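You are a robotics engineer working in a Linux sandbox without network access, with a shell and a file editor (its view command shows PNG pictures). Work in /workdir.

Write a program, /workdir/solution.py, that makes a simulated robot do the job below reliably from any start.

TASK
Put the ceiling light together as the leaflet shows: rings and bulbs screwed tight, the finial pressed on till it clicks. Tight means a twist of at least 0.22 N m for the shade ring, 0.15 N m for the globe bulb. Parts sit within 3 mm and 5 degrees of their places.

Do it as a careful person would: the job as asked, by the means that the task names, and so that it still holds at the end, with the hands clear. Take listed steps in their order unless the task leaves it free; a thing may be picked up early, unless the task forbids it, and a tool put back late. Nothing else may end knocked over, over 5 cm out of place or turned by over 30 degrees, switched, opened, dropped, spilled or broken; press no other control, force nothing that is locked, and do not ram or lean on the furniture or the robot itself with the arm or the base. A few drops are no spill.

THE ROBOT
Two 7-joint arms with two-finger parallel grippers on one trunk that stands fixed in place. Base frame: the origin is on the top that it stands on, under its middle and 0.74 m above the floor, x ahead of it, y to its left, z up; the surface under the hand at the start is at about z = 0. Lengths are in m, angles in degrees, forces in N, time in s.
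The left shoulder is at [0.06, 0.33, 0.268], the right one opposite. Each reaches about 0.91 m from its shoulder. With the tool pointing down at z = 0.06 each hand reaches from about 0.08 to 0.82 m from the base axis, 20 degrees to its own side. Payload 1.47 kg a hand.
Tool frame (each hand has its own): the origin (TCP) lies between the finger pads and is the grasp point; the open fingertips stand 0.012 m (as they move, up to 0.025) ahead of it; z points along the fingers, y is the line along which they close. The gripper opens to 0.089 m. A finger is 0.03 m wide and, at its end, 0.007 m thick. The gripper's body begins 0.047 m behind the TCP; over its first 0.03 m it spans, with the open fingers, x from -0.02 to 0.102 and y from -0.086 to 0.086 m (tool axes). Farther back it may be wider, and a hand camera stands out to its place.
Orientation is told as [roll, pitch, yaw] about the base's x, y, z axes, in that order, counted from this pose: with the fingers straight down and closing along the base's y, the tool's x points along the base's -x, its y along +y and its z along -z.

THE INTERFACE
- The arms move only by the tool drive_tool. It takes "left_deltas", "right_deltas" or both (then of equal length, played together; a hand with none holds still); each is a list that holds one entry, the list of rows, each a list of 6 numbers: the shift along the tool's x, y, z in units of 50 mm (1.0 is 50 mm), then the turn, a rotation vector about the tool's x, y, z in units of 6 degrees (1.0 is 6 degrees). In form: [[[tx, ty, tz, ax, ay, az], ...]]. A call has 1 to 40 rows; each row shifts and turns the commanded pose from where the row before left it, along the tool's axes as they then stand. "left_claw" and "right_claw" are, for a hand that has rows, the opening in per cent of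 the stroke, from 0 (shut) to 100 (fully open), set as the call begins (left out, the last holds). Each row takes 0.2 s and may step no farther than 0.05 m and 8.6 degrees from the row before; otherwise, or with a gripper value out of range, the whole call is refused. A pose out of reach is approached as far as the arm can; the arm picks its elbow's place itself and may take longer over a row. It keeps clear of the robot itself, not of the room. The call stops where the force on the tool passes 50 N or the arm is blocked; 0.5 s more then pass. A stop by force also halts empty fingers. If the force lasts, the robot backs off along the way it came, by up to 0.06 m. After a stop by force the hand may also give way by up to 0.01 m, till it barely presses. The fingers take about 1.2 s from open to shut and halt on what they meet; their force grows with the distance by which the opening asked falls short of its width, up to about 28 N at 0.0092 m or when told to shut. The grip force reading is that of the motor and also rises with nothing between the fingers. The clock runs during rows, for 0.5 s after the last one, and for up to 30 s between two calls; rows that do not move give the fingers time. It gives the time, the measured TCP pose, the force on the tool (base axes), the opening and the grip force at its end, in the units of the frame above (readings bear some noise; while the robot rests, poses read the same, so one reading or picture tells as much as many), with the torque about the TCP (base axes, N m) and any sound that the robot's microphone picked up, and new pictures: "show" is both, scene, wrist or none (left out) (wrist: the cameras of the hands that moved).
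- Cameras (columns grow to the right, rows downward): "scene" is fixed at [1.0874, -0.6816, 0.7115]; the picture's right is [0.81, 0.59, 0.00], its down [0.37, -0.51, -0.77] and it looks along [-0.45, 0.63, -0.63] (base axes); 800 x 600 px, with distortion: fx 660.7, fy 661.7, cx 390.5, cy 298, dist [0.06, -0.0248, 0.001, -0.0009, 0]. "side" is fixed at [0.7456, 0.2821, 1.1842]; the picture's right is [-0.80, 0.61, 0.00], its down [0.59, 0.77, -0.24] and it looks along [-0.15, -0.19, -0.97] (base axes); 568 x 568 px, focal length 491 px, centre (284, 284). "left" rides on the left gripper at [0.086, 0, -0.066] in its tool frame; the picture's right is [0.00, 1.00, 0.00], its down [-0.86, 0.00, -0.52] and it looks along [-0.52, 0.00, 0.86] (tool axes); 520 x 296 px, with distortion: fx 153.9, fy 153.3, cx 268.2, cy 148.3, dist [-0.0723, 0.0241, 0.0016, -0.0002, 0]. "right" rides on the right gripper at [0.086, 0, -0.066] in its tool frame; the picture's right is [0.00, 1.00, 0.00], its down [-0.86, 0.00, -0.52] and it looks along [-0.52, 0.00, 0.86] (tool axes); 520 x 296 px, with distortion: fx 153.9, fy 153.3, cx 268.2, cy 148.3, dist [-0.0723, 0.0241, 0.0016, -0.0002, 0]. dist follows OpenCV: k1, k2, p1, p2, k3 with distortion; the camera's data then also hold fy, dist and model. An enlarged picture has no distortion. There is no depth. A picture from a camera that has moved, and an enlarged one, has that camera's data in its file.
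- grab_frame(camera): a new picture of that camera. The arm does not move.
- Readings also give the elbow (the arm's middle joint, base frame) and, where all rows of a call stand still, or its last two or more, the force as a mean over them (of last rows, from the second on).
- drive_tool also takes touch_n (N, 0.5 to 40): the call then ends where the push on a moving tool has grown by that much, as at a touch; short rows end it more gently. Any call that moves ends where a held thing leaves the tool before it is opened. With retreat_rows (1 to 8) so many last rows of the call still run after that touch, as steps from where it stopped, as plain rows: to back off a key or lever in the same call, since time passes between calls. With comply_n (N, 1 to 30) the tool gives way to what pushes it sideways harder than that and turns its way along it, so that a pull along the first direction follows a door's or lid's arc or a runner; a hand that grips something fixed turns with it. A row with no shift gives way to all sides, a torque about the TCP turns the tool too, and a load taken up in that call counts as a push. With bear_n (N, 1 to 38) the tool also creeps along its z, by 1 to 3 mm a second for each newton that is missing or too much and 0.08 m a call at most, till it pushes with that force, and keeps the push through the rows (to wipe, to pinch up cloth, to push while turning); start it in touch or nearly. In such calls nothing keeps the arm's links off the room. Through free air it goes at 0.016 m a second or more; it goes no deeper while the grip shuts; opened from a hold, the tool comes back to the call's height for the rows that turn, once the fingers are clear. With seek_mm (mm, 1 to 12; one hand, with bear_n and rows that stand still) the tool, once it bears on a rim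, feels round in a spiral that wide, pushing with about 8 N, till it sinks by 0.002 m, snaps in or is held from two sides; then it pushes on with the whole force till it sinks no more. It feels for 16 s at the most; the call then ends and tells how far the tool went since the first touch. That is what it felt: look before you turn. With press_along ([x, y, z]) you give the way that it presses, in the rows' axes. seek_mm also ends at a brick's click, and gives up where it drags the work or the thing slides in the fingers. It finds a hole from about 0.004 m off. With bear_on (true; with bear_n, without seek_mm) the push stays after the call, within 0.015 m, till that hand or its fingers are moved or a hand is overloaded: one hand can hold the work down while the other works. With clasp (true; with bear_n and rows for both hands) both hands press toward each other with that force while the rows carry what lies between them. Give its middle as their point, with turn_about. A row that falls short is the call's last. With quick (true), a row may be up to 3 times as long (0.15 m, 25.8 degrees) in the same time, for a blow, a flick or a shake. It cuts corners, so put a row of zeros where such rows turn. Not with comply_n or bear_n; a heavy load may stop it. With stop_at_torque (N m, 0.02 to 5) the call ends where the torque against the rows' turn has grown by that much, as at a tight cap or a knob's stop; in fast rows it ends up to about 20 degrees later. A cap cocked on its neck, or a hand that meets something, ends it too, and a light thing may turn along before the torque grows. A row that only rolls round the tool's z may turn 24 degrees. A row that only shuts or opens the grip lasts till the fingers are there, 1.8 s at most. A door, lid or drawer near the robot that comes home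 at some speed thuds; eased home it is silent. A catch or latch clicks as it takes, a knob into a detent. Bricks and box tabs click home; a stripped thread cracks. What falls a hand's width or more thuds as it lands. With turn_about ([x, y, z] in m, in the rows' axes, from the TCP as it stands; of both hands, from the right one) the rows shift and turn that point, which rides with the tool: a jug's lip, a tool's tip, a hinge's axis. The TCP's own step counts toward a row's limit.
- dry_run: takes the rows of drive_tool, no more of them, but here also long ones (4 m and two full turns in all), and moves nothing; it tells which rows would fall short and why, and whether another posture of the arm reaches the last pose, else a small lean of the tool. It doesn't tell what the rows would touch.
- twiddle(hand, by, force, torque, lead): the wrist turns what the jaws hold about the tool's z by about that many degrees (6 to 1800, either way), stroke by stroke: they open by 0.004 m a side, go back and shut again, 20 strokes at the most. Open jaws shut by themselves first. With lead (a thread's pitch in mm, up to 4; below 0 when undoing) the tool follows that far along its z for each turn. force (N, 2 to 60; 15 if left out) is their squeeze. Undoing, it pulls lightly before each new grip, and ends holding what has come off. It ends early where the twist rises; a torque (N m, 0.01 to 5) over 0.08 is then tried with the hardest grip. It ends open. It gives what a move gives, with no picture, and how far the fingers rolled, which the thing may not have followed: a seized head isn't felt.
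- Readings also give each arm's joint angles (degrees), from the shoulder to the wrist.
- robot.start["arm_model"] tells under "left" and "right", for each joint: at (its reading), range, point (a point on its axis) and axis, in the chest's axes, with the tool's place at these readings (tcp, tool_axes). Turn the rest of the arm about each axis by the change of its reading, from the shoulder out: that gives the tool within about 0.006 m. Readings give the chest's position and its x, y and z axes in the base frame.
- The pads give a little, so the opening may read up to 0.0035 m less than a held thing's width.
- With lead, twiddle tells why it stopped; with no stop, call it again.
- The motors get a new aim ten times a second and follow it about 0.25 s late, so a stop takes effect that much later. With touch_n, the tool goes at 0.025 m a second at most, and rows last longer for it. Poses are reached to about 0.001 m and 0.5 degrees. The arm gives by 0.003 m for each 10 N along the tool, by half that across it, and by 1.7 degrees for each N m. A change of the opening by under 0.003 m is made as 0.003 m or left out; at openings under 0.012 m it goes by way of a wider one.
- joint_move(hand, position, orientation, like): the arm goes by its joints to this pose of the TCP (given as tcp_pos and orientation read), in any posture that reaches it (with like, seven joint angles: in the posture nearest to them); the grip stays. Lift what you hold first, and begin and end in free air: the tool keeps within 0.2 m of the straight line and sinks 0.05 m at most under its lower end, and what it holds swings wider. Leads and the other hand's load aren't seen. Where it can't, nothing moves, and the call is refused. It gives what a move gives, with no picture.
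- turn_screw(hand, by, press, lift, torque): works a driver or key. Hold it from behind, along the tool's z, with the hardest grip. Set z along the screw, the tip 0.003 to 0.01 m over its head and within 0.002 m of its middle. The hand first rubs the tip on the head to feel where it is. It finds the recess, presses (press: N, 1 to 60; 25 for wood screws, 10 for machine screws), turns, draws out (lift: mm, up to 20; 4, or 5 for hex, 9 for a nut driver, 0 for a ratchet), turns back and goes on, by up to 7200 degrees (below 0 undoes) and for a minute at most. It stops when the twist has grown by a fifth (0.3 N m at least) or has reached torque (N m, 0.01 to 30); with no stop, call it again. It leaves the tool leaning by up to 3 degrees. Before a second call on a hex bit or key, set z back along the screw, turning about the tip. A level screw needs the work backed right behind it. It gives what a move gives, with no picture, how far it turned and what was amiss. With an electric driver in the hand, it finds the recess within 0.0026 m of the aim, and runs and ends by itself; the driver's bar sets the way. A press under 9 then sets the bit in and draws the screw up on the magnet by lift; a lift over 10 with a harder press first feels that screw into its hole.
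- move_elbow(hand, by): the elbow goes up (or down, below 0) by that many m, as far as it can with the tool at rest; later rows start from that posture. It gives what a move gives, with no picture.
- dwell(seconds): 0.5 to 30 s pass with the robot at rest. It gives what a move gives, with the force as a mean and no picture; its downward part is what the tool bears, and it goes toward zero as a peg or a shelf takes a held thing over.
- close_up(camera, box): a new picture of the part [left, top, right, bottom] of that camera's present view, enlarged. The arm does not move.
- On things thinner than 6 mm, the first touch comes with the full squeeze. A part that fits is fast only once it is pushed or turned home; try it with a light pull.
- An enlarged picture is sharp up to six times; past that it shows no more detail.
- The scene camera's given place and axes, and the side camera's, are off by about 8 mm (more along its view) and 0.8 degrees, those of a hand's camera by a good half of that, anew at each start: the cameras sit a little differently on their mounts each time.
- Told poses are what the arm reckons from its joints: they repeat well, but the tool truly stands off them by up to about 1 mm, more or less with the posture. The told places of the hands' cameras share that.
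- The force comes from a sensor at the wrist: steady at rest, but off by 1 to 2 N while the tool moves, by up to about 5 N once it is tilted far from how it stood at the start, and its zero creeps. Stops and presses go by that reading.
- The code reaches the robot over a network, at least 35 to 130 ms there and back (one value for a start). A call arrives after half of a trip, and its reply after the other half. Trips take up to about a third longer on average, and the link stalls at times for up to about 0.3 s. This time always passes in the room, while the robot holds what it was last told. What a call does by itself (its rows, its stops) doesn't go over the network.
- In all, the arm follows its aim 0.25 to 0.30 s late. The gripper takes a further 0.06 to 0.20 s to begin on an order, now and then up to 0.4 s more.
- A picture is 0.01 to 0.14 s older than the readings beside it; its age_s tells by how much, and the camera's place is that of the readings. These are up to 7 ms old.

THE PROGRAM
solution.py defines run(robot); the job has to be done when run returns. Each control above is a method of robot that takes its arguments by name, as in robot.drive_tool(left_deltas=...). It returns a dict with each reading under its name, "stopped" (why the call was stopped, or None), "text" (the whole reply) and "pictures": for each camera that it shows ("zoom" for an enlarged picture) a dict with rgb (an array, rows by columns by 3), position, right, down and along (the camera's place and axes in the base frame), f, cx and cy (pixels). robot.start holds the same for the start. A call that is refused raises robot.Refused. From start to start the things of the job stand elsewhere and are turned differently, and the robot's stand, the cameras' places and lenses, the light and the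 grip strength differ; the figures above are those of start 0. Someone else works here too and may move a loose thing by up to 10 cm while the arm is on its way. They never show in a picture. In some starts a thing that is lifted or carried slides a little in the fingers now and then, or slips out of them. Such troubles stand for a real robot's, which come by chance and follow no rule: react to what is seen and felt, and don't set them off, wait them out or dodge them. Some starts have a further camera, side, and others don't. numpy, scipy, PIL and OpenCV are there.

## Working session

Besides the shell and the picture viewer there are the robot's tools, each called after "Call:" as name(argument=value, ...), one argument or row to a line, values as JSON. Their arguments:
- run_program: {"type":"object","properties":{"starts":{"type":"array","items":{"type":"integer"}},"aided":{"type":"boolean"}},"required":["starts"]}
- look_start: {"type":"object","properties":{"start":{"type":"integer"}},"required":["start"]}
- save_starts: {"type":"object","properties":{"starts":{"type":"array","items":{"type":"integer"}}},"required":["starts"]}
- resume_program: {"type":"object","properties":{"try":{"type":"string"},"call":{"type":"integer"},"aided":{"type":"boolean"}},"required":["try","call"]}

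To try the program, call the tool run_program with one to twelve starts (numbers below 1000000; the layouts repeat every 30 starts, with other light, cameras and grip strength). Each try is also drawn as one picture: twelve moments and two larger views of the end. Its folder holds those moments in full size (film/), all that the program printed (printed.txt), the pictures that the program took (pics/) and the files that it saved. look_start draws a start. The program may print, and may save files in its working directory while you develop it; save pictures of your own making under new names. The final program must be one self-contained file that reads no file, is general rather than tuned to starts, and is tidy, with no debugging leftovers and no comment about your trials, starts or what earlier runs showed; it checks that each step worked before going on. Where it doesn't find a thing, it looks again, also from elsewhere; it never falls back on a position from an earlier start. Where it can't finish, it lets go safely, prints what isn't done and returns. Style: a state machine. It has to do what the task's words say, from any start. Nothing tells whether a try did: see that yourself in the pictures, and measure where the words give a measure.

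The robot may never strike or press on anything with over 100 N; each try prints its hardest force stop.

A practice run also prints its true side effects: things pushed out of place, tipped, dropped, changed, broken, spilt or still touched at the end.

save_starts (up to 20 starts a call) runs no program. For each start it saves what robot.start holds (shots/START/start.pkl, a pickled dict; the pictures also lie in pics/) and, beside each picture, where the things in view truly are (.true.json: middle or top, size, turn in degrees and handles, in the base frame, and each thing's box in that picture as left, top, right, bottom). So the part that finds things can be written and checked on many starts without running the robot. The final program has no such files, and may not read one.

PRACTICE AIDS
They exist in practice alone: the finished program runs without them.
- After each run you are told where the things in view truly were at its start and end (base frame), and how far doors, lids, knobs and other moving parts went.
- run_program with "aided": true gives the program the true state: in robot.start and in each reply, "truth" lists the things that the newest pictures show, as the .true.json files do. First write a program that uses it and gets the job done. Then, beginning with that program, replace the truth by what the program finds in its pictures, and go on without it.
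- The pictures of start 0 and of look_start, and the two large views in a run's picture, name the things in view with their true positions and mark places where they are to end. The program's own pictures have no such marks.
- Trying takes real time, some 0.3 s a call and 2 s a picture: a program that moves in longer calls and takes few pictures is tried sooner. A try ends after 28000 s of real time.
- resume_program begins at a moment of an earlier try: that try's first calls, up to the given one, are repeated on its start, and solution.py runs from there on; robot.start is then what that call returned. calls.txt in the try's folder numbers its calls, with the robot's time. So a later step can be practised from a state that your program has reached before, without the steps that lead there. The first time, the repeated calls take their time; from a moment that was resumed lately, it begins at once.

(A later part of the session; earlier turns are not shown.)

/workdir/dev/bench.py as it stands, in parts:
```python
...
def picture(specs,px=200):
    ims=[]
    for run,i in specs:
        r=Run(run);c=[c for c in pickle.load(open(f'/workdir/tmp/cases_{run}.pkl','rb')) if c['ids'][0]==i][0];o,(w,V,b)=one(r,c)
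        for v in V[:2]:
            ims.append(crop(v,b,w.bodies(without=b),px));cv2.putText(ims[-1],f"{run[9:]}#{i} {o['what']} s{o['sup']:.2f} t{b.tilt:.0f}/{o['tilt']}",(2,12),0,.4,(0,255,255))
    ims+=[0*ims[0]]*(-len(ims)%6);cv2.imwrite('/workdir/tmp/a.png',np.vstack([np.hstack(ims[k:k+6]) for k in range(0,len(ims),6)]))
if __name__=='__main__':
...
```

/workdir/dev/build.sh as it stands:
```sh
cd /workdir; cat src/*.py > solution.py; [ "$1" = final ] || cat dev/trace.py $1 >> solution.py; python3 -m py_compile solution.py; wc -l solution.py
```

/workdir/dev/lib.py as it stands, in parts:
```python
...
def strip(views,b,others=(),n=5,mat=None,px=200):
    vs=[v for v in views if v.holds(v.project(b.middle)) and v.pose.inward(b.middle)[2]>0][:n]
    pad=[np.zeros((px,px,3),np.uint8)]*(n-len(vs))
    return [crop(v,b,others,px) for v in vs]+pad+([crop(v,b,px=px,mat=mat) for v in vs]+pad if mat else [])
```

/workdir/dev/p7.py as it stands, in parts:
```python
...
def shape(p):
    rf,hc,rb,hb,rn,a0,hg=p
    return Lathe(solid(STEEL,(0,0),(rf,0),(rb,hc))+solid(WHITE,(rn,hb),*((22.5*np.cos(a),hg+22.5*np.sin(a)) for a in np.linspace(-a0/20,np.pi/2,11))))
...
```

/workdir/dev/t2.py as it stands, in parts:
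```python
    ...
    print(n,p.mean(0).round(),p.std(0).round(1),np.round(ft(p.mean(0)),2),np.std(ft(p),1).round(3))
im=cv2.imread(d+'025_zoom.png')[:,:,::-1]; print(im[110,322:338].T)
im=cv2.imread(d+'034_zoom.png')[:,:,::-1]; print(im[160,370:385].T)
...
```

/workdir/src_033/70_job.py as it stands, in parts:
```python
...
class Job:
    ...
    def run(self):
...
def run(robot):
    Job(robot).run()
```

Call:
run_program(
  starts=[130,131,132,133,134,135,136,137,138,139],
)

```text
start 130: the program ran to its end; ended at 1010 s after 615 calls; force stops 0; side effects: none; picture: runs/035_start130/film.png
truly, at the start (base frame, m): socket sleeve middle [0.701, -0.198, 0.029], turned 164.0 degrees; enamel shade middle [0.643, -0.401, 0.028], turned 169.0 degrees; socket sleeve middle [0.617, -0.167, 0.029], turned -112.0 degrees; enamel shade middle [0.427, -0.387, 0.028], turned 68.0 degrees; socket sleeve middle [0.542, -0.166, 0.029], turned 88.0 degrees; enamel shade middle [0.447, 0.393, 0.028], turned 87.0 degrees; stem tube middle [0.425, -0.185, 0.053], turned 90.0 degrees; shade ring middle [0.595, 0.325, 0.02], turned 90.0 degrees; shade ring middle [0.583, 0.482, 0.016], turned 149.0 degrees; shade ring middle [0.68, 0.325, 0.02], turned 90.0 degrees; globe bulb middle [0.665, 0.235, 0.05], turned 90.0 degrees; globe bulb middle [0.53, 0.245, 0.031], turned -3.0 degrees; globe bulb middle [0.36, 0.217, 0.027], turned 175.0 degrees; finial middle [0.714, 0.448, 0.023], turned -8.0 degrees; light leaflet middle [0.233, 0.043, 0.133], turned 90.0 degrees; lamp canopy middle [0.55, 0.03, 0.068], turned 90.0 degrees
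truly, at the end (base frame, m): socket sleeve middle [0.602, 0.109, 0.049], turned 152.0 degrees; enamel shade middle [0.456, 0.034, 0.081], turned -70.0 degrees; socket sleeve middle [0.593, -0.054, 0.049], turned -101.0 degrees; enamel shade middle [0.592, -0.053, 0.081], turned 10.0 degrees; socket sleeve middle [0.457, 0.035, 0.049], turned 115.0 degrees; enamel shade middle [0.601, 0.108, 0.081], turned 99.0 degrees; stem tube middle [0.55, 0.03, 0.073], turned 54.0 degrees; shade ring middle [0.592, -0.054, 0.077], turned -134.0 degrees; shade ring middle [0.456, 0.035, 0.077], turned -95.0 degrees; shade ring middle [0.601, 0.108, 0.077], turned 107.0 degrees; globe bulb middle [0.456, 0.035, 0.109], turned -67.0 degrees; globe bulb middle [0.601, 0.108, 0.109], turned 79.0 degrees; globe bulb middle [0.592, -0.054, 0.109], turned 110.0 degrees; finial middle [0.55, 0.03, 0.131], turned 71.0 degrees; drop cloth middle [0.222, 0.59, 0.025], its own corners [[0.142, 0.687, 0.007], [0.19, 0.593, 0.001], [0.141, 0.512, 0.04], [0.304, 0.586, 0.003]], 16% lying open
Fitted: socket sleeve, seated.
Fitted: socket sleeve, seated.
Fitted: socket sleeve, seated.
Fitted: stem tube, seated.
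Fitted: finial, clicked home.
Fitted: enamel shade, seated.
Fitted: enamel shade, seated.
Fitted: enamel shade, seated.
Fitted: shade ring, tightened to 0.54 N m.
Fitted: shade ring, tightened to 0.52 N m.
Fitted: shade ring, tightened to 0.42 N m.
Fitted: globe bulb, tightened to 0.23 N m.
Fitted: globe bulb, tightened to 0.24 N m.
Fitted: globe bulb, tightened to 0.23 N m.
The light is put together.

start 131: the program ran to its end; ended at 813 s after 631 calls; force stops 0; side effects: none; picture: runs/035_start131/film.png
truly, at the start (base frame, m): socket sleeve middle [0.723, 0.076, 0.029], turned 90.0 degrees; enamel shade middle [0.646, -0.369, 0.028], turned -128.0 degrees; socket sleeve middle [0.701, -0.152, 0.029], turned -108.0 degrees; enamel shade middle [0.36, -0.32, 0.023], turned 71.0 degrees; socket sleeve middle [0.506, -0.217, 0.029], turned 62.0 degrees; enamel shade middle [0.407, 0.409, 0.028], turned 76.0 degrees; stem tube middle [0.425, -0.185, 0.053], turned 90.0 degrees; shade ring middle [0.595, 0.325, 0.02], turned 90.0 degrees; shade ring middle [0.646, 0.465, 0.02], turned 27.0 degrees; shade ring middle [0.68, 0.325, 0.02], turned 90.0 degrees; globe bulb middle [0.665, 0.235, 0.05], turned 90.0 degrees; globe bulb middle [0.565, 0.235, 0.05], turned 90.0 degrees; globe bulb middle [0.481, 0.269, 0.031], turned -81.0 degrees; finial middle [0.722, 0.127, 0.023], turned -158.0 degrees; light leaflet middle [0.232, 0.025, 0.133], turned 80.0 degrees; lamp canopy middle [0.55, 0.03, 0.068], turned 90.0 degrees
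truly, at the end (base frame, m): socket sleeve middle [0.736, 0.085, 0.026], turned 92.0 degrees; enamel shade middle [0.646, -0.369, 0.028], turned -128.0 degrees; socket sleeve middle [0.455, 0.03, 0.049], turned -48.0 degrees; enamel shade middle [0.36, -0.32, 0.023], turned 71.0 degrees; socket sleeve middle [0.597, -0.052, 0.049], turned 107.0 degrees; enamel shade middle [0.407, 0.409, 0.028], turned 76.0 degrees; stem tube middle [0.425, -0.185, 0.053], turned 90.0 degrees; shade ring middle [0.595, 0.325, 0.02], turned 90.0 degrees; shade ring middle [0.646, 0.465, 0.02], turned 27.0 degrees; shade ring middle [0.68, 0.325, 0.02], turned 90.0 degrees; globe bulb middle [0.665, 0.235, 0.05], turned 90.0 degrees; globe bulb middle [0.565, 0.235, 0.05], turned 90.0 degrees; globe bulb middle [0.481, 0.269, 0.031], turned -81.0 degrees; finial middle [0.723, 0.125, 0.023], turned -83.0 degrees; drop cloth middle [0.222, 0.59, 0.025], its own corners [[0.142, 0.687, 0.007], [0.19, 0.593, 0.001], [0.141, 0.512, 0.04], [0.304, 0.586, 0.003]], 16% lying open
Fitted: socket sleeve, seated.
Fitted: socket sleeve, seated.
Not fitted: 1 x socket sleeve, 1 x stem tube, 1 x finial, 3 x enamel shade, 3 x shade ring, 3 x globe bulb. Last trouble: the socket sleeve doesn't lie as it did.

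start 132: the program ran to its end; ended at 1031 s after 583 calls; force stops 0; side effects: none; picture: runs/035_start132/film.png
truly, at the start (base frame, m): socket sleeve middle [0.62, -0.235, 0.029], turned 90.0 degrees; enamel shade middle [0.615, -0.403, 0.028], turned -35.0 degrees; socket sleeve middle [0.538, -0.235, 0.029], turned 90.0 degrees; enamel shade middle [0.327, -0.363, 0.026], turned 79.0 degrees; socket sleeve middle [0.46, -0.294, 0.029], turned 5.0 degrees; enamel shade middle [0.355, 0.35, 0.028], turned 58.0 degrees; stem tube middle [0.375, -0.235, 0.053], turned 90.0 degrees; shade ring middle [0.545, 0.275, 0.02], turned 90.0 degrees; shade ring middle [0.557, 0.404, 0.02], turned -127.0 degrees; shade ring middle [0.63, 0.275, 0.02], turned 90.0 degrees; globe bulb middle [0.615, 0.185, 0.05], turned 90.0 degrees; globe bulb middle [0.355, 0.202, 0.031], turned -81.0 degrees; globe bulb middle [0.415, 0.185, 0.05], turned 90.0 degrees; finial middle [0.649, 0.342, 0.023], turned -84.0 degrees; lamp canopy middle [0.5, -0.02, 0.068], turned 90.0 degrees; lamp work board middle [0.505, -0.02, 0.015], turned 90.0 degrees
truly, at the end (base frame, m): socket sleeve middle [0.552, 0.06, 0.049], turned 132.0 degrees; enamel shade middle [0.407, -0.014, 0.081], turned 20.0 degrees; socket sleeve middle [0.407, -0.015, 0.049], turned 131.0 degrees; enamel shade middle [0.545, -0.103, 0.081], turned -2.0 degrees; socket sleeve middle [0.545, -0.103, 0.049], turned 48.0 degrees; enamel shade middle [0.552, 0.059, 0.081], turned -64.0 degrees; stem tube middle [0.501, -0.019, 0.073], turned 70.0 degrees; shade ring middle [0.544, -0.103, 0.077], turned -116.0 degrees; shade ring middle [0.552, 0.06, 0.077], turned 175.0 degrees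; shade ring middle [0.408, -0.015, 0.077], turned -39.0 degrees; globe bulb middle [0.408, -0.015, 0.109], turned -70.0 degrees; globe bulb middle [0.552, 0.06, 0.109], turned 128.0 degrees; globe bulb middle [0.544, -0.103, 0.109], turned 83.0 degrees; finial middle [0.501, -0.02, 0.131], turned 93.0 degrees; drop cloth middle [0.172, 0.54, 0.025], its own corners [[0.092, 0.637, 0.007], [0.139, 0.543, 0.001], [0.09, 0.462, 0.04], [0.254, 0.536, 0.003]], 16% lying open
Fitted: socket sleeve, seated.
Fitted: socket sleeve, seated.
Fitted: socket sleeve, seated.
Fitted: stem tube, seated.
Fitted: finial, clicked home.
Fitted: enamel shade, seated.
Fitted: enamel shade, seated.
Fitted: enamel shade, seated.
Fitted: shade ring, tightened to 0.47 N m.
Fitted: shade ring, tightened to 0.40 N m.
Fitted: shade ring, tightened to 0.42 N m.
Fitted: globe bulb, tightened to 0.24 N m.
Fitted: globe bulb, tightened to 0.23 N m.
Fitted: globe bulb, tightened to 0.23 N m.
The light is put together.

start 133: the program ran to its end; ended at 1055 s after 577 calls; force stops 0; side effects: none; picture: runs/035_start133/film.png
truly, at the start (base frame, m): socket sleeve middle [0.714, -0.077, 0.029], turned -11.0 degrees; enamel shade middle [0.658, -0.301, 0.028], turned -143.0 degrees; socket sleeve middle [0.588, -0.085, 0.029], turned 90.0 degrees; enamel shade middle [0.446, -0.32, 0.025], turned -133.0 degrees; socket sleeve middle [0.506, -0.085, 0.029], turned 90.0 degrees; enamel shade middle [0.457, 0.546, 0.028], turned 75.0 degrees; stem tube middle [0.425, -0.085, 0.053], turned 90.0 degrees; shade ring middle [0.595, 0.425, 0.02], turned 90.0 degrees; shade ring middle [0.61, 0.563, 0.02], turned -18.0 degrees; shade ring middle [0.68, 0.425, 0.02],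 turned 90.0 degrees; globe bulb middle [0.665, 0.335, 0.05], turned 90.0 degrees; globe bulb middle [0.565, 0.335, 0.05], turned 90.0 degrees; globe bulb middle [0.338, 0.317, 0.019], turned -164.0 degrees; finial middle [0.679, 0.555, 0.023], turned -138.0 degrees; light leaflet middle [0.225, 0.065, 0.133], turned 93.0 degrees; lamp canopy middle [0.55, 0.13, 0.068], turned 90.0 degrees
truly, at the end (base frame, m): socket sleeve middle [0.607, 0.206, 0.049], turned 12.0 degrees; enamel shade middle [0.588, 0.044, 0.081], turned -89.0 degrees; socket sleeve middle [0.587, 0.044, 0.049], turned 83.0 degrees; enamel shade middle [0.457, 0.142, 0.081], turned -124.0 degrees; socket sleeve middle [0.457, 0.142, 0.049], turned 83.0 degrees; enamel shade middle [0.606, 0.206, 0.081], turned 172.0 degrees; stem tube middle [0.55, 0.131, 0.073], turned 24.0 degrees; shade ring middle [0.606, 0.206, 0.077], turned 30.0 degrees; shade ring middle [0.588, 0.044, 0.077], turned -14.0 degrees; shade ring middle [0.457, 0.141, 0.077], turned -104.0 degrees; globe bulb middle [0.457, 0.141, 0.109], turned -173.0 degrees; globe bulb middle [0.606, 0.206, 0.109], turned -83.0 degrees; globe bulb middle [0.588, 0.044, 0.109], turned 83.0 degrees; finial middle [0.55, 0.13, 0.131], turned 123.0 degrees; drop cloth middle [0.222, 0.69, 0.025], its own corners [[0.142, 0.787, 0.007], [0.19, 0.693, 0.001], [0.141, 0.612, 0.04], [0.304, 0.686, 0.003]], 16% lying open; lamp canopy middle [0.55, 0.13, 0.068], turned 84.0 degrees
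Fitted: socket sleeve, seated.
Fitted: socket sleeve, seated.
Fitted: socket sleeve, seated.
Fitted: stem tube, seated.
Fitted: finial, clicked home.
Fitted: enamel shade, seated.
Fitted: enamel shade, seated.
Fitted: enamel shade, seated.
Fitted: shade ring, tightened to 0.42 N m.
Fitted: shade ring, tightened to 0.49 N m.
Fitted: shade ring, tightened to 0.50 N m.
Fitted: globe bulb, tightened to 0.24 N m.
Fitted: globe bulb, tightened to 0.24 N m.
Fitted: globe bulb, tightened to 0.23 N m.
The light is put together.

start 134: the program ran to its end; ended at 1054 s after 620 calls; force stops 0; side effects: none; picture: runs/035_start134/film.png
truly, at the start (base frame, m): socket sleeve middle [0.718, -0.213, 0.029], turned -70.0 degrees; enamel shade middle [0.671, -0.402, 0.028], turned -180.0 degrees; socket sleeve middle [0.627, -0.207, 0.029], turned 44.0 degrees; enamel shade middle [0.399, -0.348, 0.028], turned 73.0 degrees; socket sleeve middle [0.506, -0.185, 0.029], turned 90.0 degrees; enamel shade middle [0.478, 0.415, 0.028], turned 178.0 degrees; stem tube middle [0.425, -0.185, 0.053], turned 90.0 degrees; shade ring middle [0.4, 0.267, 0.02], turned -16.0 degrees; shade ring middle [0.648, 0.504, 0.008], turned -175.0 degrees; shade ring middle [0.674, 0.334, 0.02], turned -136.0 degrees; globe bulb middle [0.619, 0.212, 0.031], turned -172.0 degrees; globe bulb middle [0.565, 0.235, 0.05], turned 90.0 degrees; globe bulb middle [0.509, 0.302, 0.031], turned 47.0 degrees; finial middle [0.68, 0.412, 0.029], turned 90.0 degrees; light leaflet middle [0.231, -0.022, 0.133], turned 85.0 degrees; lamp canopy middle [0.55, 0.03, 0.068], turned 90.0 degrees
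truly, at the end (base frame, m): socket sleeve middle [0.458, 0.032, 0.049], turned 4.0 degrees; enamel shade middle [0.458, 0.031, 0.081], turned -62.0 degrees; socket sleeve middle [0.598, -0.053, 0.049], turned 73.0 degrees; enamel shade middle [0.597, -0.054, 0.081], turned 28.0 degrees; socket sleeve middle [0.601, 0.11, 0.049], turned 74.0 degrees; enamel shade middle [0.6, 0.11, 0.081], turned 178.0 degrees; stem tube middle [0.551, 0.029, 0.073], turned 57.0 degrees; shade ring middle [0.457, 0.031, 0.077], turned 94.0 degrees; shade ring middle [0.597, -0.053, 0.077], turned -5.0 degrees; shade ring middle [0.6, 0.11, 0.077], turned -130.0 degrees; globe bulb middle [0.457, 0.031, 0.109], turned 165.0 degrees; globe bulb middle [0.6, 0.11, 0.109], turned -82.0 degrees; globe bulb middle [0.597, -0.053, 0.109], turned -36.0 degrees; finial middle [0.551, 0.029, 0.131], turned 28.0 degrees; drop cloth middle [0.222, 0.59, 0.025], its own corners [[0.142, 0.687, 0.007], [0.19, 0.593, 0.001], [0.141, 0.512, 0.04], [0.304, 0.586, 0.003]], 16% lying open
Fitted: socket sleeve, seated.
Fitted: socket sleeve, seated.
Fitted: socket sleeve, seated.
Fitted: stem tube, seated.
Fitted: finial, clicked home.
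Fitted: enamel shade, seated.
Fitted: enamel shade, seated.
Fitted: enamel shade, seated.
Fitted: shade ring, tightened to 0.46 N m.
Fitted: shade ring, tightened to 0.42 N m.
Fitted: shade ring, tightened to 0.41 N m.
Fitted: globe bulb, tightened to 0.23 N m.
Fitted: globe bulb, tightened to 0.23 N m.
Fitted: globe bulb, tightened to 0.23 N m.
The light is put together.

start 135: the program ran to its end; ended at 1108 s after 634 calls; force stops 0; side effects: none; picture: runs/035_start135/film.png
truly, at the start (base frame, m): socket sleeve middle [0.673, -0.254, 0.029], turned -18.0 degrees; enamel shade middle [0.616, -0.432, 0.028], turned -86.0 degrees; socket sleeve middle [0.57, -0.253, 0.029], turned 67.0 degrees; enamel shade middle [0.357, -0.367, 0.028], turned -75.0 degrees; socket sleeve middle [0.456, -0.235, 0.029], turned 90.0 degrees; enamel shade middle [0.404, 0.399, 0.028], turned -8.0 degrees; stem tube middle [0.375, -0.235, 0.053], turned 90.0 degrees; shade ring middle [0.521, 0.273, 0.02], turned -55.0 degrees; shade ring middle [0.546, 0.373, 0.02], turned 57.0 degrees; shade ring middle [0.63, 0.275, 0.02], turned 90.0 degrees; globe bulb middle [0.553, 0.177, 0.031], turned -151.0 degrees; globe bulb middle [0.43, 0.259, 0.031], turned -3.0 degrees; globe bulb middle [0.273, 0.338, 0.019], turned -63.0 degrees; finial middle [0.672, 0.385, 0.023], turned 74.0 degrees; lamp canopy middle [0.5, -0.02, 0.068], turned 90.0 degrees; lamp work board middle [0.505, -0.02, 0.015], turned 90.0 degrees
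truly, at the end (base frame, m): socket sleeve middle [0.406, -0.019, 0.049], turned 52.0 degrees; enamel shade middle [0.406, -0.019, 0.081], turned -15.0 degrees; socket sleeve middle [0.545, -0.102, 0.049], turned 61.0 degrees; enamel shade middle [0.545, -0.103, 0.081], turned -159.0 degrees; socket sleeve middle [0.549, 0.06, 0.049], turned 164.0 degrees; enamel shade middle [0.549, 0.06, 0.081], turned -17.0 degrees; stem tube middle [0.5, -0.02, 0.073], turned 90.0 degrees; shade ring middle [0.548, 0.06, 0.077], turned -22.0 degrees; shade ring middle [0.406, -0.019, 0.077], turned -165.0 degrees; shade ring middle [0.546, -0.103, 0.077], turned -159.0 degrees; globe bulb middle [0.406, -0.019, 0.109], turned 108.0 degrees; globe bulb middle [0.548, 0.06, 0.109], turned 49.0 degrees; globe bulb middle [0.546, -0.103, 0.109], turned 139.0 degrees; finial middle [0.5, -0.02, 0.131], turned 111.0 degrees; drop cloth middle [0.172, 0.54, 0.025], its own corners [[0.092, 0.637, 0.007], [0.14, 0.543, 0.001], [0.091, 0.462, 0.04], [0.254, 0.536, 0.003]], 16% lying open
Fitted: socket sleeve, seated.
Fitted: socket sleeve, seated.
Fitted: socket sleeve, seated.
Fitted: stem tube, seated.
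Fitted: finial, clicked home.
Fitted: enamel shade, seated.
Fitted: enamel shade, seated.
Fitted: enamel shade, seated.
Fitted: shade ring, tightened to 0.45 N m.
Fitted: shade ring, tightened to 0.44 N m.
Fitted: shade ring, tightened to 0.44 N m.
Fitted: globe bulb, tightened to 0.24 N m.
Fitted: globe bulb, tightened to 0.24 N m.
Fitted: globe bulb, tightened to 0.24 N m.
The light is put together.

start 136: the program ran to its end; ended at 995 s after 571 calls; force stops 0; side effects: none; picture: runs/035_start136/film.png
truly, at the start (base frame, m): socket sleeve middle [0.626, -0.214, 0.029], turned -1.0 degrees; enamel shade middle [0.601, -0.414, 0.028], turned -120.0 degrees; socket sleeve middle [0.538, -0.235, 0.029], turned 90.0 degrees; enamel shade middle [0.393, -0.441, 0.028], turned 19.0 degrees; socket sleeve middle [0.469, -0.219, 0.029], turned -95.0 degrees; enamel shade middle [0.33, 0.315, 0.027], turned 156.0 degrees; stem tube middle [0.375, -0.235, 0.053], turned 90.0 degrees; shade ring middle [0.473, 0.282, 0.02], turned -7.0 degrees; shade ring middle [0.501, 0.373, 0.02], turned -27.0 degrees; shade ring middle [0.63, 0.275, 0.02], turned 90.0 degrees; globe bulb middle [0.615, 0.185, 0.05], turned 90.0 degrees; globe bulb middle [0.515, 0.185, 0.05], turned 90.0 degrees; globe bulb middle [0.565, 0.266, 0.031], turned 4.0 degrees; finial middle [0.63, 0.362, 0.029], turned 90.0 degrees; light leaflet middle [0.208, -0.066, 0.133], turned 91.0 degrees; lamp canopy middle [0.5, -0.02, 0.068], turned 90.0 degrees
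truly, at the end (base frame, m): socket sleeve middle [0.546, -0.101, 0.049], turned -2.0 degrees; enamel shade middle [0.406, -0.019, 0.081], turned -63.0 degrees; socket sleeve middle [0.406, -0.019, 0.049], turned 88.0 degrees; enamel shade middle [0.546, -0.101, 0.081], turned 138.0 degrees; socket sleeve middle [0.547, 0.061, 0.049], turned -116.0 degrees; enamel shade middle [0.546, 0.06, 0.081], turned -159.0 degrees; stem tube middle [0.499, -0.02, 0.073], turned 95.0 degrees; shade ring middle [0.547, 0.061, 0.077], turned 33.0 degrees; shade ring middle [0.546, -0.101, 0.077], turned 109.0 degrees; shade ring middle [0.405, -0.019, 0.077], turned 150.0 degrees; globe bulb middle [0.405, -0.019, 0.109], turned 167.0 degrees; globe bulb middle [0.547, 0.061, 0.109], turned -53.0 degrees; globe bulb middle [0.546, -0.101, 0.109], turned 49.0 degrees; finial middle [0.499, -0.02, 0.131], turned 89.0 degrees; drop cloth middle [0.172, 0.54, 0.025], its own corners [[0.092, 0.637, 0.007], [0.14, 0.543, 0.001], [0.091, 0.462, 0.04], [0.254, 0.536, 0.003]], 16% lying open
Fitted: socket sleeve, seated.
Fitted: socket sleeve, seated.
Fitted: socket sleeve, seated.
Fitted: stem tube, seated.
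Fitted: finial, clicked home.
Fitted: enamel shade, seated.
Fitted: enamel shade, seated.
Fitted: enamel shade, seated.
Fitted: shade ring, tightened to 0.46 N m.
Fitted: shade ring, tightened to 0.43 N m.
Fitted: shade ring, tightened to 0.40 N m.
Fitted: globe bulb, tightened to 0.23 N m.
Fitted: globe bulb, tightened to 0.24 N m.
Fitted: globe bulb, tightened to 0.24 N m.
The light is put together.

start 137: the program ran to its end; ended at 1138 s after 678 calls; force stops 0; side effects: none; picture: runs/035_start137/film.png
truly, at the start (base frame, m): socket sleeve middle [0.709, -0.155, 0.029], turned -175.0 degrees; enamel shade middle [0.582, -0.374, 0.028], turned -171.0 degrees; socket sleeve middle [0.588, -0.185, 0.029], turned 90.0 degrees; enamel shade middle [0.387, -0.309, 0.028], turned -36.0 degrees; socket sleeve middle [0.501, -0.164, 0.029], turned 65.0 degrees; enamel shade middle [0.467, 0.385, 0.028], turned 90.0 degrees; stem tube middle [0.425, -0.185, 0.053], turned 90.0 degrees; shade ring middle [0.595, 0.325, 0.02], turned 90.0 degrees; shade ring middle [0.595, 0.412, 0.02], turned 90.0 degrees; shade ring middle [0.68, 0.325, 0.02], turned 90.0 degrees; globe bulb middle [0.434, 0.259, 0.031], turned -163.0 degrees; globe bulb middle [0.528, 0.257, 0.031], turned -170.0 degrees; globe bulb middle [0.355, 0.28, 0.019], turned 177.0 degrees; finial middle [0.676, 0.467, 0.023], turned 34.0 degrees; light leaflet middle [0.242, 0.111, 0.133], turned 90.0 degrees; lamp canopy middle [0.55, 0.03, 0.068], turned 90.0 degrees
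truly, at the end (base frame, m): socket sleeve middle [0.589, -0.055, 0.049], turned -179.0 degrees; enamel shade middle [0.457, 0.04, 0.081], turned -57.0 degrees; socket sleeve middle [0.456, 0.039, 0.049], turned 145.0 degrees; enamel shade middle [0.589, -0.054, 0.081], turned -96.0 degrees; socket sleeve middle [0.603, 0.107, 0.049], turned 30.0 degrees; enamel shade middle [0.604, 0.107, 0.081], turned 85.0 degrees; stem tube middle [0.549, 0.031, 0.073], turned 97.0 degrees; shade ring middle [0.456, 0.039, 0.077], turned -163.0 degrees; shade ring middle [0.604, 0.107, 0.077], turned 120.0 degrees; shade ring middle [0.589, -0.055, 0.077], turned -116.0 degrees; globe bulb middle [0.456, 0.039, 0.109], turned -72.0 degrees; globe bulb middle [0.604, 0.107, 0.109], turned 143.0 degrees; globe bulb middle [0.589, -0.055, 0.109], turned -53.0 degrees; finial middle [0.55, 0.031, 0.131], turned -116.0 degrees; drop cloth middle [0.222, 0.59, 0.025], its own corners [[0.142, 0.687, 0.007], [0.19, 0.593, 0.001], [0.141, 0.512, 0.04], [0.304, 0.586, 0.003]], 16% lying open
Fitted: socket sleeve, seated.
Fitted: socket sleeve, seated.
Fitted: socket sleeve, seated.
Fitted: stem tube, seated.
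Fitted: finial, clicked home.
Fitted: enamel shade, seated.
Fitted: enamel shade, seated.
Fitted: enamel shade, seated.
Fitted: shade ring, tightened to 0.54 N m.
Fitted: shade ring, tightened to 0.41 N m.
Fitted: shade ring, tightened to 0.46 N m.
Fitted: globe bulb, tightened to 0.24 N m.
Fitted: globe bulb, tightened to 0.24 N m.
Fitted: globe bulb, tightened to 0.23 N m.
The light is put together.

start 138: the program ran to its end; ended at 1090 s after 665 calls; force stops 0; side effects: none; picture: runs/035_start138/film.png
truly, at the start (base frame, m): socket sleeve middle [0.717, -0.185, 0.029], turned -75.0 degrees; enamel shade middle [0.669, -0.329, 0.028], turned -35.0 degrees; socket sleeve middle [0.634, -0.167, 0.029], turned -27.0 degrees; enamel shade middle [0.42, -0.344, 0.028], turned -141.0 degrees; socket sleeve middle [0.506, -0.185, 0.029], turned 90.0 degrees; enamel shade middle [0.378, 0.374, 0.026], turned -87.0 degrees; stem tube middle [0.425, -0.185, 0.053], turned 90.0 degrees; shade ring middle [0.595, 0.325, 0.02], turned 90.0 degrees; shade ring middle [0.61, 0.465, 0.02], turned -7.0 degrees; shade ring middle [0.68, 0.325, 0.02], turned 90.0 degrees; globe bulb middle [0.665, 0.235, 0.05], turned 90.0 degrees; globe bulb middle [0.499, 0.271, 0.031], turned 74.0 degrees; globe bulb middle [0.404, 0.233, 0.03], turned 101.0 degrees; finial middle [0.697, 0.426, 0.023], turned 68.0 degrees; lamp canopy middle [0.55, 0.03, 0.068], turned 90.0 degrees; lamp work board middle [0.555, 0.03, 0.015], turned 90.0 degrees
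truly, at the end (base frame, m): socket sleeve middle [0.602, 0.109, 0.049], turned -19.0 degrees; enamel shade middle [0.456, 0.036, 0.081], turned 68.0 degrees; socket sleeve middle [0.457, 0.035, 0.049], turned 14.0 degrees; enamel shade middle [0.593, -0.054, 0.081], turned 126.0 degrees; socket sleeve middle [0.593, -0.054, 0.049], turned 116.0 degrees; enamel shade middle [0.601, 0.108, 0.081], turned -18.0 degrees; stem tube middle [0.551, 0.03, 0.073], turned 46.0 degrees; shade ring middle [0.457, 0.035, 0.077], turned -116.0 degrees; shade ring middle [0.593, -0.054, 0.077], turned 28.0 degrees; shade ring middle [0.603, 0.108, 0.077], turned 108.0 degrees; globe bulb middle [0.457, 0.035, 0.109], turned -37.0 degrees; globe bulb middle [0.603, 0.108, 0.109], turned 116.0 degrees; globe bulb middle [0.593, -0.054, 0.109], turned 97.0 degrees; finial middle [0.551, 0.03, 0.131], turned 79.0 degrees; drop cloth middle [0.222, 0.59, 0.025], its own corners [[0.142, 0.687, 0.007], [0.19, 0.593, 0.001], [0.141, 0.512, 0.04], [0.304, 0.586, 0.003]], 16% lying open
Fitted: socket sleeve, seated.
Fitted: socket sleeve, seated.
Fitted: socket sleeve, seated.
Fitted: stem tube, seated.
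Fitted: finial, clicked home.
Fitted: enamel shade, seated.
Fitted: enamel shade, seated.
Fitted: enamel shade, seated.
Fitted: shade ring, tightened to 0.42 N m.
Fitted: shade ring, tightened to 0.46 N m.
Fitted: shade ring, tightened to 0.43 N m.
Fitted: globe bulb, tightened to 0.23 N m.
Fitted: globe bulb, tightened to 0.23 N m.
Fitted: globe bulb, tightened to 0.23 N m.
The light is put together.

start 139: the program ran to its end; ended at 1127 s after 663 calls; force stops 0; side effects: none; picture: runs/035_start139/film.png
truly, at the start (base frame, m): socket sleeve middle [0.615, -0.096, 0.029], turned 152.0 degrees; enamel shade middle [0.593, -0.332, 0.028], turned -53.0 degrees; socket sleeve middle [0.54, -0.167, 0.029], turned 89.0 degrees; enamel shade middle [0.42, -0.275, 0.028], turned 90.0 degrees; socket sleeve middle [0.456, -0.135, 0.029], turned 90.0 degrees; enamel shade middle [0.323, 0.407, 0.025], turned 23.0 degrees; stem tube middle [0.375, -0.135, 0.053], turned 90.0 degrees; shade ring middle [0.467, 0.296, 0.02], turned -171.0 degrees; shade ring middle [0.567, 0.552, 0.008], turned -14.0 degrees; shade ring middle [0.544, 0.364, 0.02], turned -168.0 degrees; globe bulb middle [0.611, 0.35, 0.031], turned 154.0 degrees; globe bulb middle [0.565, 0.283, 0.031], turned -15.0 degrees; globe bulb middle [0.329, 0.272, 0.028], turned 166.0 degrees; finial middle [0.673, 0.434, 0.023], turned 45.0 degrees; lamp canopy middle [0.5, 0.08, 0.068], turned 90.0 degrees; light leaflet middle [0.177, 0.007, 0.133], turned 90.0 degrees
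truly, at the end (base frame, m): socket sleeve middle [0.407, 0.084, 0.049], turned -165.0 degrees; enamel shade middle [0.407, 0.083, 0.081], turned 123.0 degrees; socket sleeve middle [0.545, -0.003, 0.049], turned 86.0 degrees; enamel shade middle [0.543, -0.004, 0.081], turned 26.0 degrees; socket sleeve middle [0.552, 0.159, 0.049], turned 147.0 degrees; enamel shade middle [0.551, 0.159, 0.081], turned 93.0 degrees; stem tube middle [0.501, 0.079, 0.073], turned 93.0 degrees; shade ring middle [0.407, 0.083, 0.077], turned -111.0 degrees; shade ring middle [0.545, -0.004, 0.077], turned 103.0 degrees; shade ring middle [0.551, 0.159, 0.077], turned 167.0 degrees; globe bulb middle [0.407, 0.083, 0.109], turned -110.0 degrees; globe bulb middle [0.551, 0.159, 0.109], turned -162.0 degrees; globe bulb middle [0.545, -0.004, 0.109], turned -7.0 degrees; finial middle [0.501, 0.079, 0.131], turned -115.0 degrees
Fitted: socket sleeve, seated.
Fitted: socket sleeve, seated.
Fitted: socket sleeve, seated.
Fitted: stem tube, seated.
Fitted: finial, clicked home.
Fitted: enamel shade, seated.
Fitted: enamel shade, seated.
Fitted: enamel shade, seated.
Fitted: shade ring, tightened to 0.41 N m.
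Fitted: shade ring, tightened to 0.48 N m.
Fitted: shade ring, tightened to 0.40 N m.
Fitted: globe bulb, tightened to 0.23 N m.
Fitted: globe bulb, tightened to 0.24 N m.
Fitted: globe bulb, tightened to 0.23 N m.
The light is put together.
```

```bash
cd /workdir
awk '{printf "%s%s", ($4=="dwell"?"\n#"$1"@"int($2)" ":""), substr($4,1,1)=="d"&&$4!="dwell"?"d":($4=="dwell"?"":substr($4,1,1))}' runs/035_start131/calls.txt; echo; ls runs/035_start131/pics | grep png | head -70 | tr '\n' ' ' | sed 's/_zoom.png//g'
```

```text
jdcjdcccccccjdcjdcjdcjjdcjdcjdcjdcccdccdddcjdcccddddcccjdcccdccdddcjdcccddddcccjjdcccdccddd
#92@165 ddccccjdcjdcjdcjdcjdccccjdcjdcjdcjdcjdccccjdcjdcjdcjdcjdcccc
#153@243 dccccjdcjdcjdcjdcjdccccjdccc
#182@281 dccccjdcjdcjdcjdcjdccccjdcjdcjdcjdcjdcccc
#224@327 dccccjdcjdcjdcjdcjdccccjdccc
#253@362 dccccjdcjdcjdcjdcjdccccjdcjdcjdcjdcjdcccc
#295@406 dccccjdcjdcjdcjdcjdccccjdccc
#324@446 dccccjdcjdcjdcjdcjdccccjdcjdcjdcjdcjdcccc
#366@490 dccccjdcjdcjdcjdcjdccccjdccc
#395@524 dccccjdcjdcjdcjdcjdccccjdcjdcjdcjdcjdcccc
#437@572 dccccjdcjdcjdcjdcjdccccjdccc
#466@611 dccccjdcjdcjdcjdcjdccccjdcjdcjdcjdcjdcccc
#508@657 dccccjdcjdcjdcjdcjdccccjdcjdcjdcjdcjdccccjdcccdcc
#558@721 dddccccjdcjdcjdcjdcjdccccjdcjdcjdcjdcjdcccc
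#602@772 dccccjdcjdcjdcjdcjdccccjdcccj
000_left.png 000_right.png 000_scene.png 000_side.png 004 008 009 010 011 012 013 014 018 022 025 030 034 037 042 043 044 046 047 052 056 057 058 064 065 066 070 071 072 074 075 080 084 085 086 092 093 094 099 100 101 103 104 113 114 115 116 119 122 126 129 132 133 134 135 139 142 145 148 152 153 154 155 158 162 165 
```

```bash
cd /workdir; sed -n 1,60p src/60_planner.py; sed -n 112,200p src/60_planner.py
```

```text
# ---------------------------------------------------------------- planning

TRAVEL_HEIGHT = 0.17
TOP_GRIP = 0.012
STRAIGHT = 8.0

Pick = collections.namedtuple("Pick", "cost arm part tool width opening post")
Place = collections.namedtuple("Place", "cost post tool")
Stance = collections.namedtuple("Stance", "cost joints")


def clearance(points, pieces):
    """The least distance from these points to these boxes and cylinders."""
    beyond = [piece.shape.beyond(piece.pose.inward(points) - piece.shape.height / 2 * UP) for piece in pieces]
    return float(np.sqrt(min((np.maximum(gaps, 0) ** 2).sum(1).min(initial=1.0) for gaps in beyond)))


def crowding(gap):
    """The cost of passing this close to something."""
    return np.inf if gap < 0.0015 else (max(0.012 - gap, 0) / 0.005) ** 2


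def aloft(tool, load=None):
    """This pose, raised till the hand and its load are above everything on the bench."""
    points = np.concatenate([hand_points(0.02), hand_points(FULL_OPENING)] + ([load.skin(0.005)] if load else []))
    return tool.shifted(max(TRAVEL_HEIGHT - tool.outward(points)[:, 2].min(), 0) * UP)


def slant(load):
    """The angle between the fingers and the axis of the part in them."""
    return 180 - load.tilt


def can_screw(load):
    return bool(load.shape.pitch) and slant(load) < STRAIGHT


def rim_grasps(shade):
    for bearing, flip in itertools.product(range(0, 360, 15), (0, 180)):
        wall = shade.pose * Pose(R=spin(UP, bearing)) * Pose([0, 0.0651, 0.03], tool_axes(0, roll=-15) @ spin(UP, flip))
        yield 0.0, wall.shifted((0.011 - finger_reach(SHADE.width)) * wall.axis), SHADE.width


def grasp_attitudes(part):
    """Yields costs and tool axes with which a part can be taken across its waist."""
    if part.tilt < 35:
        upright = aligning(UP, part.pose.axis) if part.tilt > 4 else np.eye(3)
        for yaw, lean in itertools.product(range(0, 360, 15), (0, -20, 20)):
            yield abs(lean) / 5, upright @ tool_axes(yaw, lean)
        return
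    ends = (0, 180) if part.shape.two_ended else (0,)
    skews = (0, -18, 18, -36, 36) if part.shape is BULB else (0,)
    for end, skew, lean, roll, flip in itertools.product(ends, skews, range(0, 61, 10), (0, -18, 18), (0, 180)):
        axes = tool_axes(bearing_of(part.pose.axis) + end + skew, lean) @ spin(UP, flip)
        yield (lean / 45) ** 2 + (skew / 30) ** 2 + (roll / 16) ** 2, spin(part.pose.axis, roll) @ axes


def as_held(part, tool):
    """The part in the tool's frame; of a two-ended one, the end that points away from the hand is its foot."""
    load = part.within(tool.inverse())
        return min(options, key=lambda option: option.cost)

    def strain(self, tool, load=None, rolling=False):
        """The cost of the arm's way to this pose from above."""
        cost, joints = self.stance(aloft(tool, load), tool, rolling)
        across = max(-self.arm.sign * (tool.p[1] - self.world.frame.p[1]), -0.1) / 0.1
        return cost + across + 1 + abs(joints - self.arm.joints).max() / 400 if np.isfinite(cost) else cost

    def off_bench(self, tool, width):
        """This pose, raised as far as the fingertips need."""
        return tool.shifted(max(0.002 - self.world.headroom(tool.outward(hand_points(width)), 0.002), 0) * UP)

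    def waist_grasps(self, part):
        width, reach = part.shape.width, finger_reach(part.shape.width)
        depths = ((0, TOP_GRIP),) if part.tilt < 35 else ((0, reach - 0.014), (1.5, reach - 0.007))
        for (cost, axes), (extra, ahead) in itertools.product(grasp_attitudes(part), depths):
            load = as_held(part, Pose(R=axes))
            waist = axes @ load.point(part.shape.waist)
            tool = self.off_bench(Pose(waist - ahead * axes[:, 2], axes), width)
            x, _, z = tool.inward(waist)
            bite = min(0.015 - abs(x), reach - z)
            if bite > 0.004:
                yield cost + extra + (slant(load) / 45) ** 2 + (max(0.008 - bite, 0) / 0.003) ** 2, tool, width

    def end_grasps(self, part):
        """A lying part that is hemmed in at its sides can be lifted out by its ends."""
        bearing = bearing_of(part.pose.axis)
        along = (part.skin(0.003) - part.middle) @ heading(bearing)
        middle, width = part.middle + (along.min() + along.max()) / 2 * heading(bearing), round(np.ptp(along), 3)
        for yaw, aside in itertools.product((bearing - 90, bearing + 90), (0, 0.007)):
            tool = self.off_bench(Pose(middle - aside * heading(yaw), tool_axes(yaw)), width)
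            if part.tilt > 35 and tool.p[2] - finger_reach(width) < part.pose.p[2]:
                yield 25 + aside / 0.007, tool, width

    def grasps(self, part):
        """The costs, the tool poses and the widths of the grasps that hold a part."""
        return list(rim_grasps(part)) if part.shape is SHADE else [*self.waist_grasps(part), *self.end_grasps(part)]

    def picks(self, part, shunned):
        """Yields the ways to pick up a part, roughly the best first."""
        options = []
        for cost, tool, width in self.grasps(part):
            tries = sum(norm(tool.p - tried.p) < 0.015 and tool.degrees_to(tried) < 25 for tried in shunned)
            for play, extra in ((0.01, 1.2), (0.02, 0)):
                price = cost + 5 * tries + extra + crowding(self.room(tool, width, width + play))
                if not np.isfinite(price) or tries > 2 or width + play > FULL_OPENING:
                    break
                options.append(Pick(price, self.arm, part, tool, width, width + play, None))
        for pick in sorted(options, key=lambda pick: pick.cost):
            above = [pick.tool.shifted(height * UP) for height in (0.015, 0.03, 0.05, 0.08)]
            if min(self.room(tool, pick.opening) for tool in above) > 0.0015:
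                cost = pick.cost + self.strain(pick.tool, as_held(part, pick.tool))
                if np.isfinite(cost):
                    yield pick._replace(cost=cost)

    def offers(self, part, shunned):
        """Yields good ways to pick up a part, each with a post and with the cost of fitting it there."""
        posts, places = self.world.posts_for(part), {}
        for pick in sorted(itertools.islice(self.picks(part, shunned), 120), key=lambda pick: pick.cost):
            load = as_held(part, pick.tool)
            attitude = tuple(np.round(load.pose.axis, 1))
            for post in posts:
                served = sum(place is not None for key, place in places.items() if key[0] is post)
                if (post, attitude) not in places and served < 3 and pick.width == part.shape.width:
                    place = places[post, attitude] = self.best_place(load, [post])
                    if place:
                        yield pick._replace(cost=pick.cost + place.cost, post=post)

    def best_place(self, load, posts):
        """The best way to set the part in the hand onto one of these posts, or None."""
        kind, model, options = load.shape, self.arm.model, []
        for post, angle in itertools.product(posts, range(0, 360, 15)):
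            foot = post.within(self.world.frame).point(kind.home + kind.thread)
            tool = Pose(foot, spin(UP, angle)) * load.pose.inverse()
            cost = crowding(self.room(tool, kind.width, kind.width + 0.012))
            if np.isfinite(cost):
                cost += self.strain(tool, load, can_screw(load))
            if np.isfinite(cost) and kind.pitch:
                cost += 600 / (model.roll_left(model.solve(tool)) + 10) if can_screw(load) else 6
            options.append(Place(cost, post, tool))
        return cheapest(options)

    def clear_spot(self, part, tool):
        """The tool's pose that lays the held part, taken with this grasp, in the open with its top toward the robot."""
        load, shoulder = part.within(tool.inverse()), self.arm.model.points[1]
        ground = np.append(part.middle[:2], part.skin(0.003)[:, 2].min())
        options = []
        for spot in self.world.board.outward(ground_grid((-0.1, -0.36), (0.11, 0.37), 0.04) + 0.012 * UP):
            gap = self.index.query(spot + 0.02 * UP)[0] - part.shape.reach
```

```bash
cd /workdir; cat > dev/strip.py <<'E'
"""dev/strip.py RUN n n n ... -> tmp/a.png"""
import sys,cv2,numpy as np
def tile(run,n,W=300,H=210):
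    im=cv2.imread(f'/workdir/runs/{run}/pics/{int(n):03d}_zoom.png');k=min(W/im.shape[1],H/im.shape[0]);im=cv2.resize(im,None,fx=k,fy=k,interpolation=cv2.INTER_AREA)
    o=np.zeros((H,W,3),np.uint8);o[:im.shape[0],:im.shape[1]]=im[:H,:W];cv2.putText(o,f'{run[9:]}#{n}',(3,14),0,.45,(0,255,255),1);return o
T=[]
for a in sys.argv[1:]:
    if 'start' in a: run=a
    else: T.append(tile(run,a))
while len(T)%4: T.append(0*T[0])
cv2.imwrite('/workdir/tmp/a.png',np.vstack([np.hstack(T[k:k+4]) for k in range(0,len(T),4)]))
E
sed -n '78,96p' runs/035_start131/calls.txt | awk '{printf "%s:%s ",$1,substr($4,1,2)}'; python dev/strip.py 035_start131 99 100 101 103 104 113 114 115
```

```text
78:cl 79:cl 80:jo 81:jo 82:dr 83:cl 84:cl 85:cl 86:dr 87:cl 88:cl 89:dr 90:dr 91:dr 92:dw 93:dr 94:dr 95:cl 96:cl 
```

View /workdir/tmp/a.png

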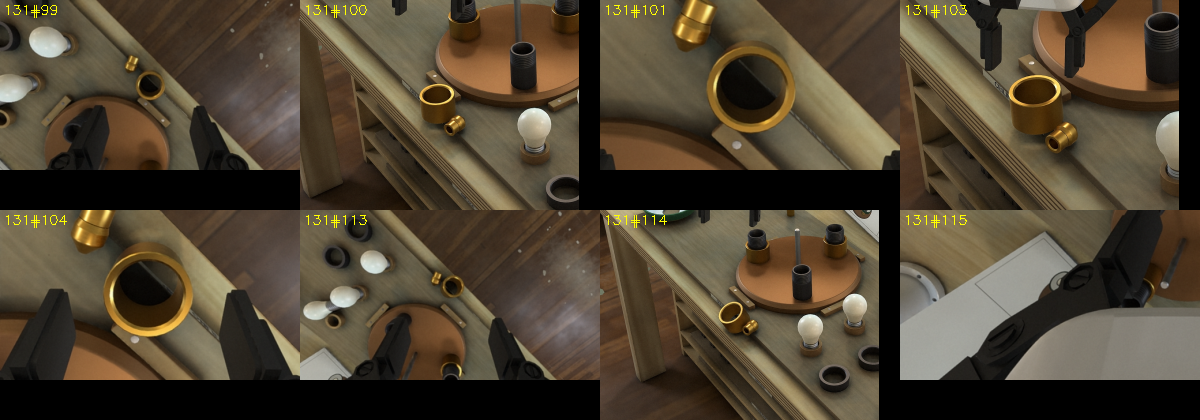

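```bash
cd /workdir; sh dev/build.sh
```

```text
1941 solution.py
```

Call:
run_program(
  starts=[131,120],
  aided=true,
)

```text
start 131: the program ran to its end; ended at 980 s after 600 calls; force stops 0; side effects: none; picture: runs/036_start131/film.png
truly, at the start (base frame, m): socket sleeve middle [0.723, 0.076, 0.029], turned 90.0 degrees; enamel shade middle [0.646, -0.369, 0.028], turned -128.0 degrees; socket sleeve middle [0.701, -0.152, 0.029], turned -108.0 degrees; enamel shade middle [0.36, -0.32, 0.023], turned 71.0 degrees; socket sleeve middle [0.506, -0.217, 0.029], turned 62.0 degrees; enamel shade middle [0.407, 0.409, 0.028], turned 76.0 degrees; stem tube middle [0.425, -0.185, 0.053], turned 90.0 degrees; shade ring middle [0.595, 0.325, 0.02], turned 90.0 degrees; shade ring middle [0.646, 0.465, 0.02], turned 27.0 degrees; shade ring middle [0.68, 0.325, 0.02], turned 90.0 degrees; globe bulb middle [0.665, 0.235, 0.05], turned 90.0 degrees; globe bulb middle [0.565, 0.235, 0.05], turned 90.0 degrees; globe bulb middle [0.481, 0.269, 0.031], turned -81.0 degrees; finial middle [0.722, 0.127, 0.023], turned -158.0 degrees; light leaflet middle [0.232, 0.025, 0.133], turned 80.0 degrees; lamp canopy middle [0.55, 0.03, 0.068], turned 90.0 degrees
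truly, at the end (base frame, m): socket sleeve middle [0.6, 0.109, 0.049], turned 58.0 degrees; enamel shade middle [0.457, 0.032, 0.081], turned -9.0 degrees; socket sleeve middle [0.456, 0.031, 0.049], turned -51.0 degrees; enamel shade middle [0.595, -0.054, 0.081], turned 23.0 degrees; socket sleeve middle [0.596, -0.053, 0.049], turned 105.0 degrees; enamel shade middle [0.6, 0.109, 0.081], turned 73.0 degrees; stem tube middle [0.55, 0.028, 0.073], turned 91.0 degrees; shade ring middle [0.6, 0.109, 0.077], turned 140.0 degrees; shade ring middle [0.456, 0.032, 0.077], turned 178.0 degrees; shade ring middle [0.595, -0.054, 0.077], turned -130.0 degrees; globe bulb middle [0.456, 0.032, 0.109], turned -173.0 degrees; globe bulb middle [0.6, 0.109, 0.109], turned -69.0 degrees; globe bulb middle [0.595, -0.054, 0.109], turned 125.0 degrees; finial middle [0.55, 0.029, 0.131], turned -132.0 degrees; drop cloth middle [0.222, 0.59, 0.025], its own corners [[0.142, 0.687, 0.007], [0.19, 0.593, 0.001], [0.141, 0.512, 0.04], [0.304, 0.586, 0.003]], 16% lying open

start 120: the program ran to its end; ended at 1122 s after 661 calls; force stops 0; side effects: none; picture: runs/036_start120/film.png
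truly, at the start (base frame, m): socket sleeve middle [0.677, -0.224, 0.029], turned -97.0 degrees; enamel shade middle [0.67, -0.354, 0.028], turned -174.0 degrees; socket sleeve middle [0.579, -0.155, 0.029], turned 167.0 degrees; enamel shade middle [0.412, -0.362, 0.028], turned 81.0 degrees; socket sleeve middle [0.498, -0.208, 0.029], turned 48.0 degrees; enamel shade middle [0.436, 0.458, 0.028], turned -39.0 degrees; stem tube middle [0.425, -0.185, 0.053], turned 90.0 degrees; shade ring middle [0.574, 0.323, 0.02], turned 4.0 degrees; shade ring middle [0.569, 0.421, 0.02], turned 92.0 degrees; shade ring middle [0.68, 0.325, 0.02], turned 90.0 degrees; globe bulb middle [0.431, 0.211, 0.031], turned -75.0 degrees; globe bulb middle [0.565, 0.235, 0.05], turned 90.0 degrees; globe bulb middle [0.498, 0.268, 0.031], turned 66.0 degrees; finial middle [0.67, 0.461, 0.023], turned -35.0 degrees; light leaflet middle [0.213, 0.012, 0.133], turned 101.0 degrees; lamp canopy middle [0.55, 0.03, 0.068], turned 90.0 degrees
truly, at the end (base frame, m): socket sleeve middle [0.596, -0.052, 0.049], turned -98.0 degrees; enamel shade middle [0.457, 0.033, 0.081], turned -115.0 degrees; socket sleeve middle [0.457, 0.032, 0.049], turned -150.0 degrees; enamel shade middle [0.596, -0.051, 0.081], turned 15.0 degrees; socket sleeve middle [0.6, 0.111, 0.049], turned 17.0 degrees; enamel shade middle [0.6, 0.11, 0.081], turned 151.0 degrees; stem tube middle [0.551, 0.031, 0.073], turned 54.0 degrees; shade ring middle [0.596, -0.052, 0.077], turned 145.0 degrees; shade ring middle [0.6, 0.111, 0.077], turned 54.0 degrees; shade ring middle [0.457, 0.033, 0.077], turned -55.0 degrees; globe bulb middle [0.457, 0.033, 0.109], turned 143.0 degrees; globe bulb middle [0.6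, 0.111, 0.109], turned -143.0 degrees; globe bulb middle [0.596, -0.052, 0.109], turned -158.0 degrees; finial middle [0.551, 0.031, 0.131], turned 95.0 degrees; drop cloth middle [0.222, 0.59, 0.025], its own corners [[0.142, 0.687, 0.007], [0.19, 0.593, 0.001], [0.141, 0.512, 0.04], [0.304, 0.586, 0.003]], 16% lying open
```

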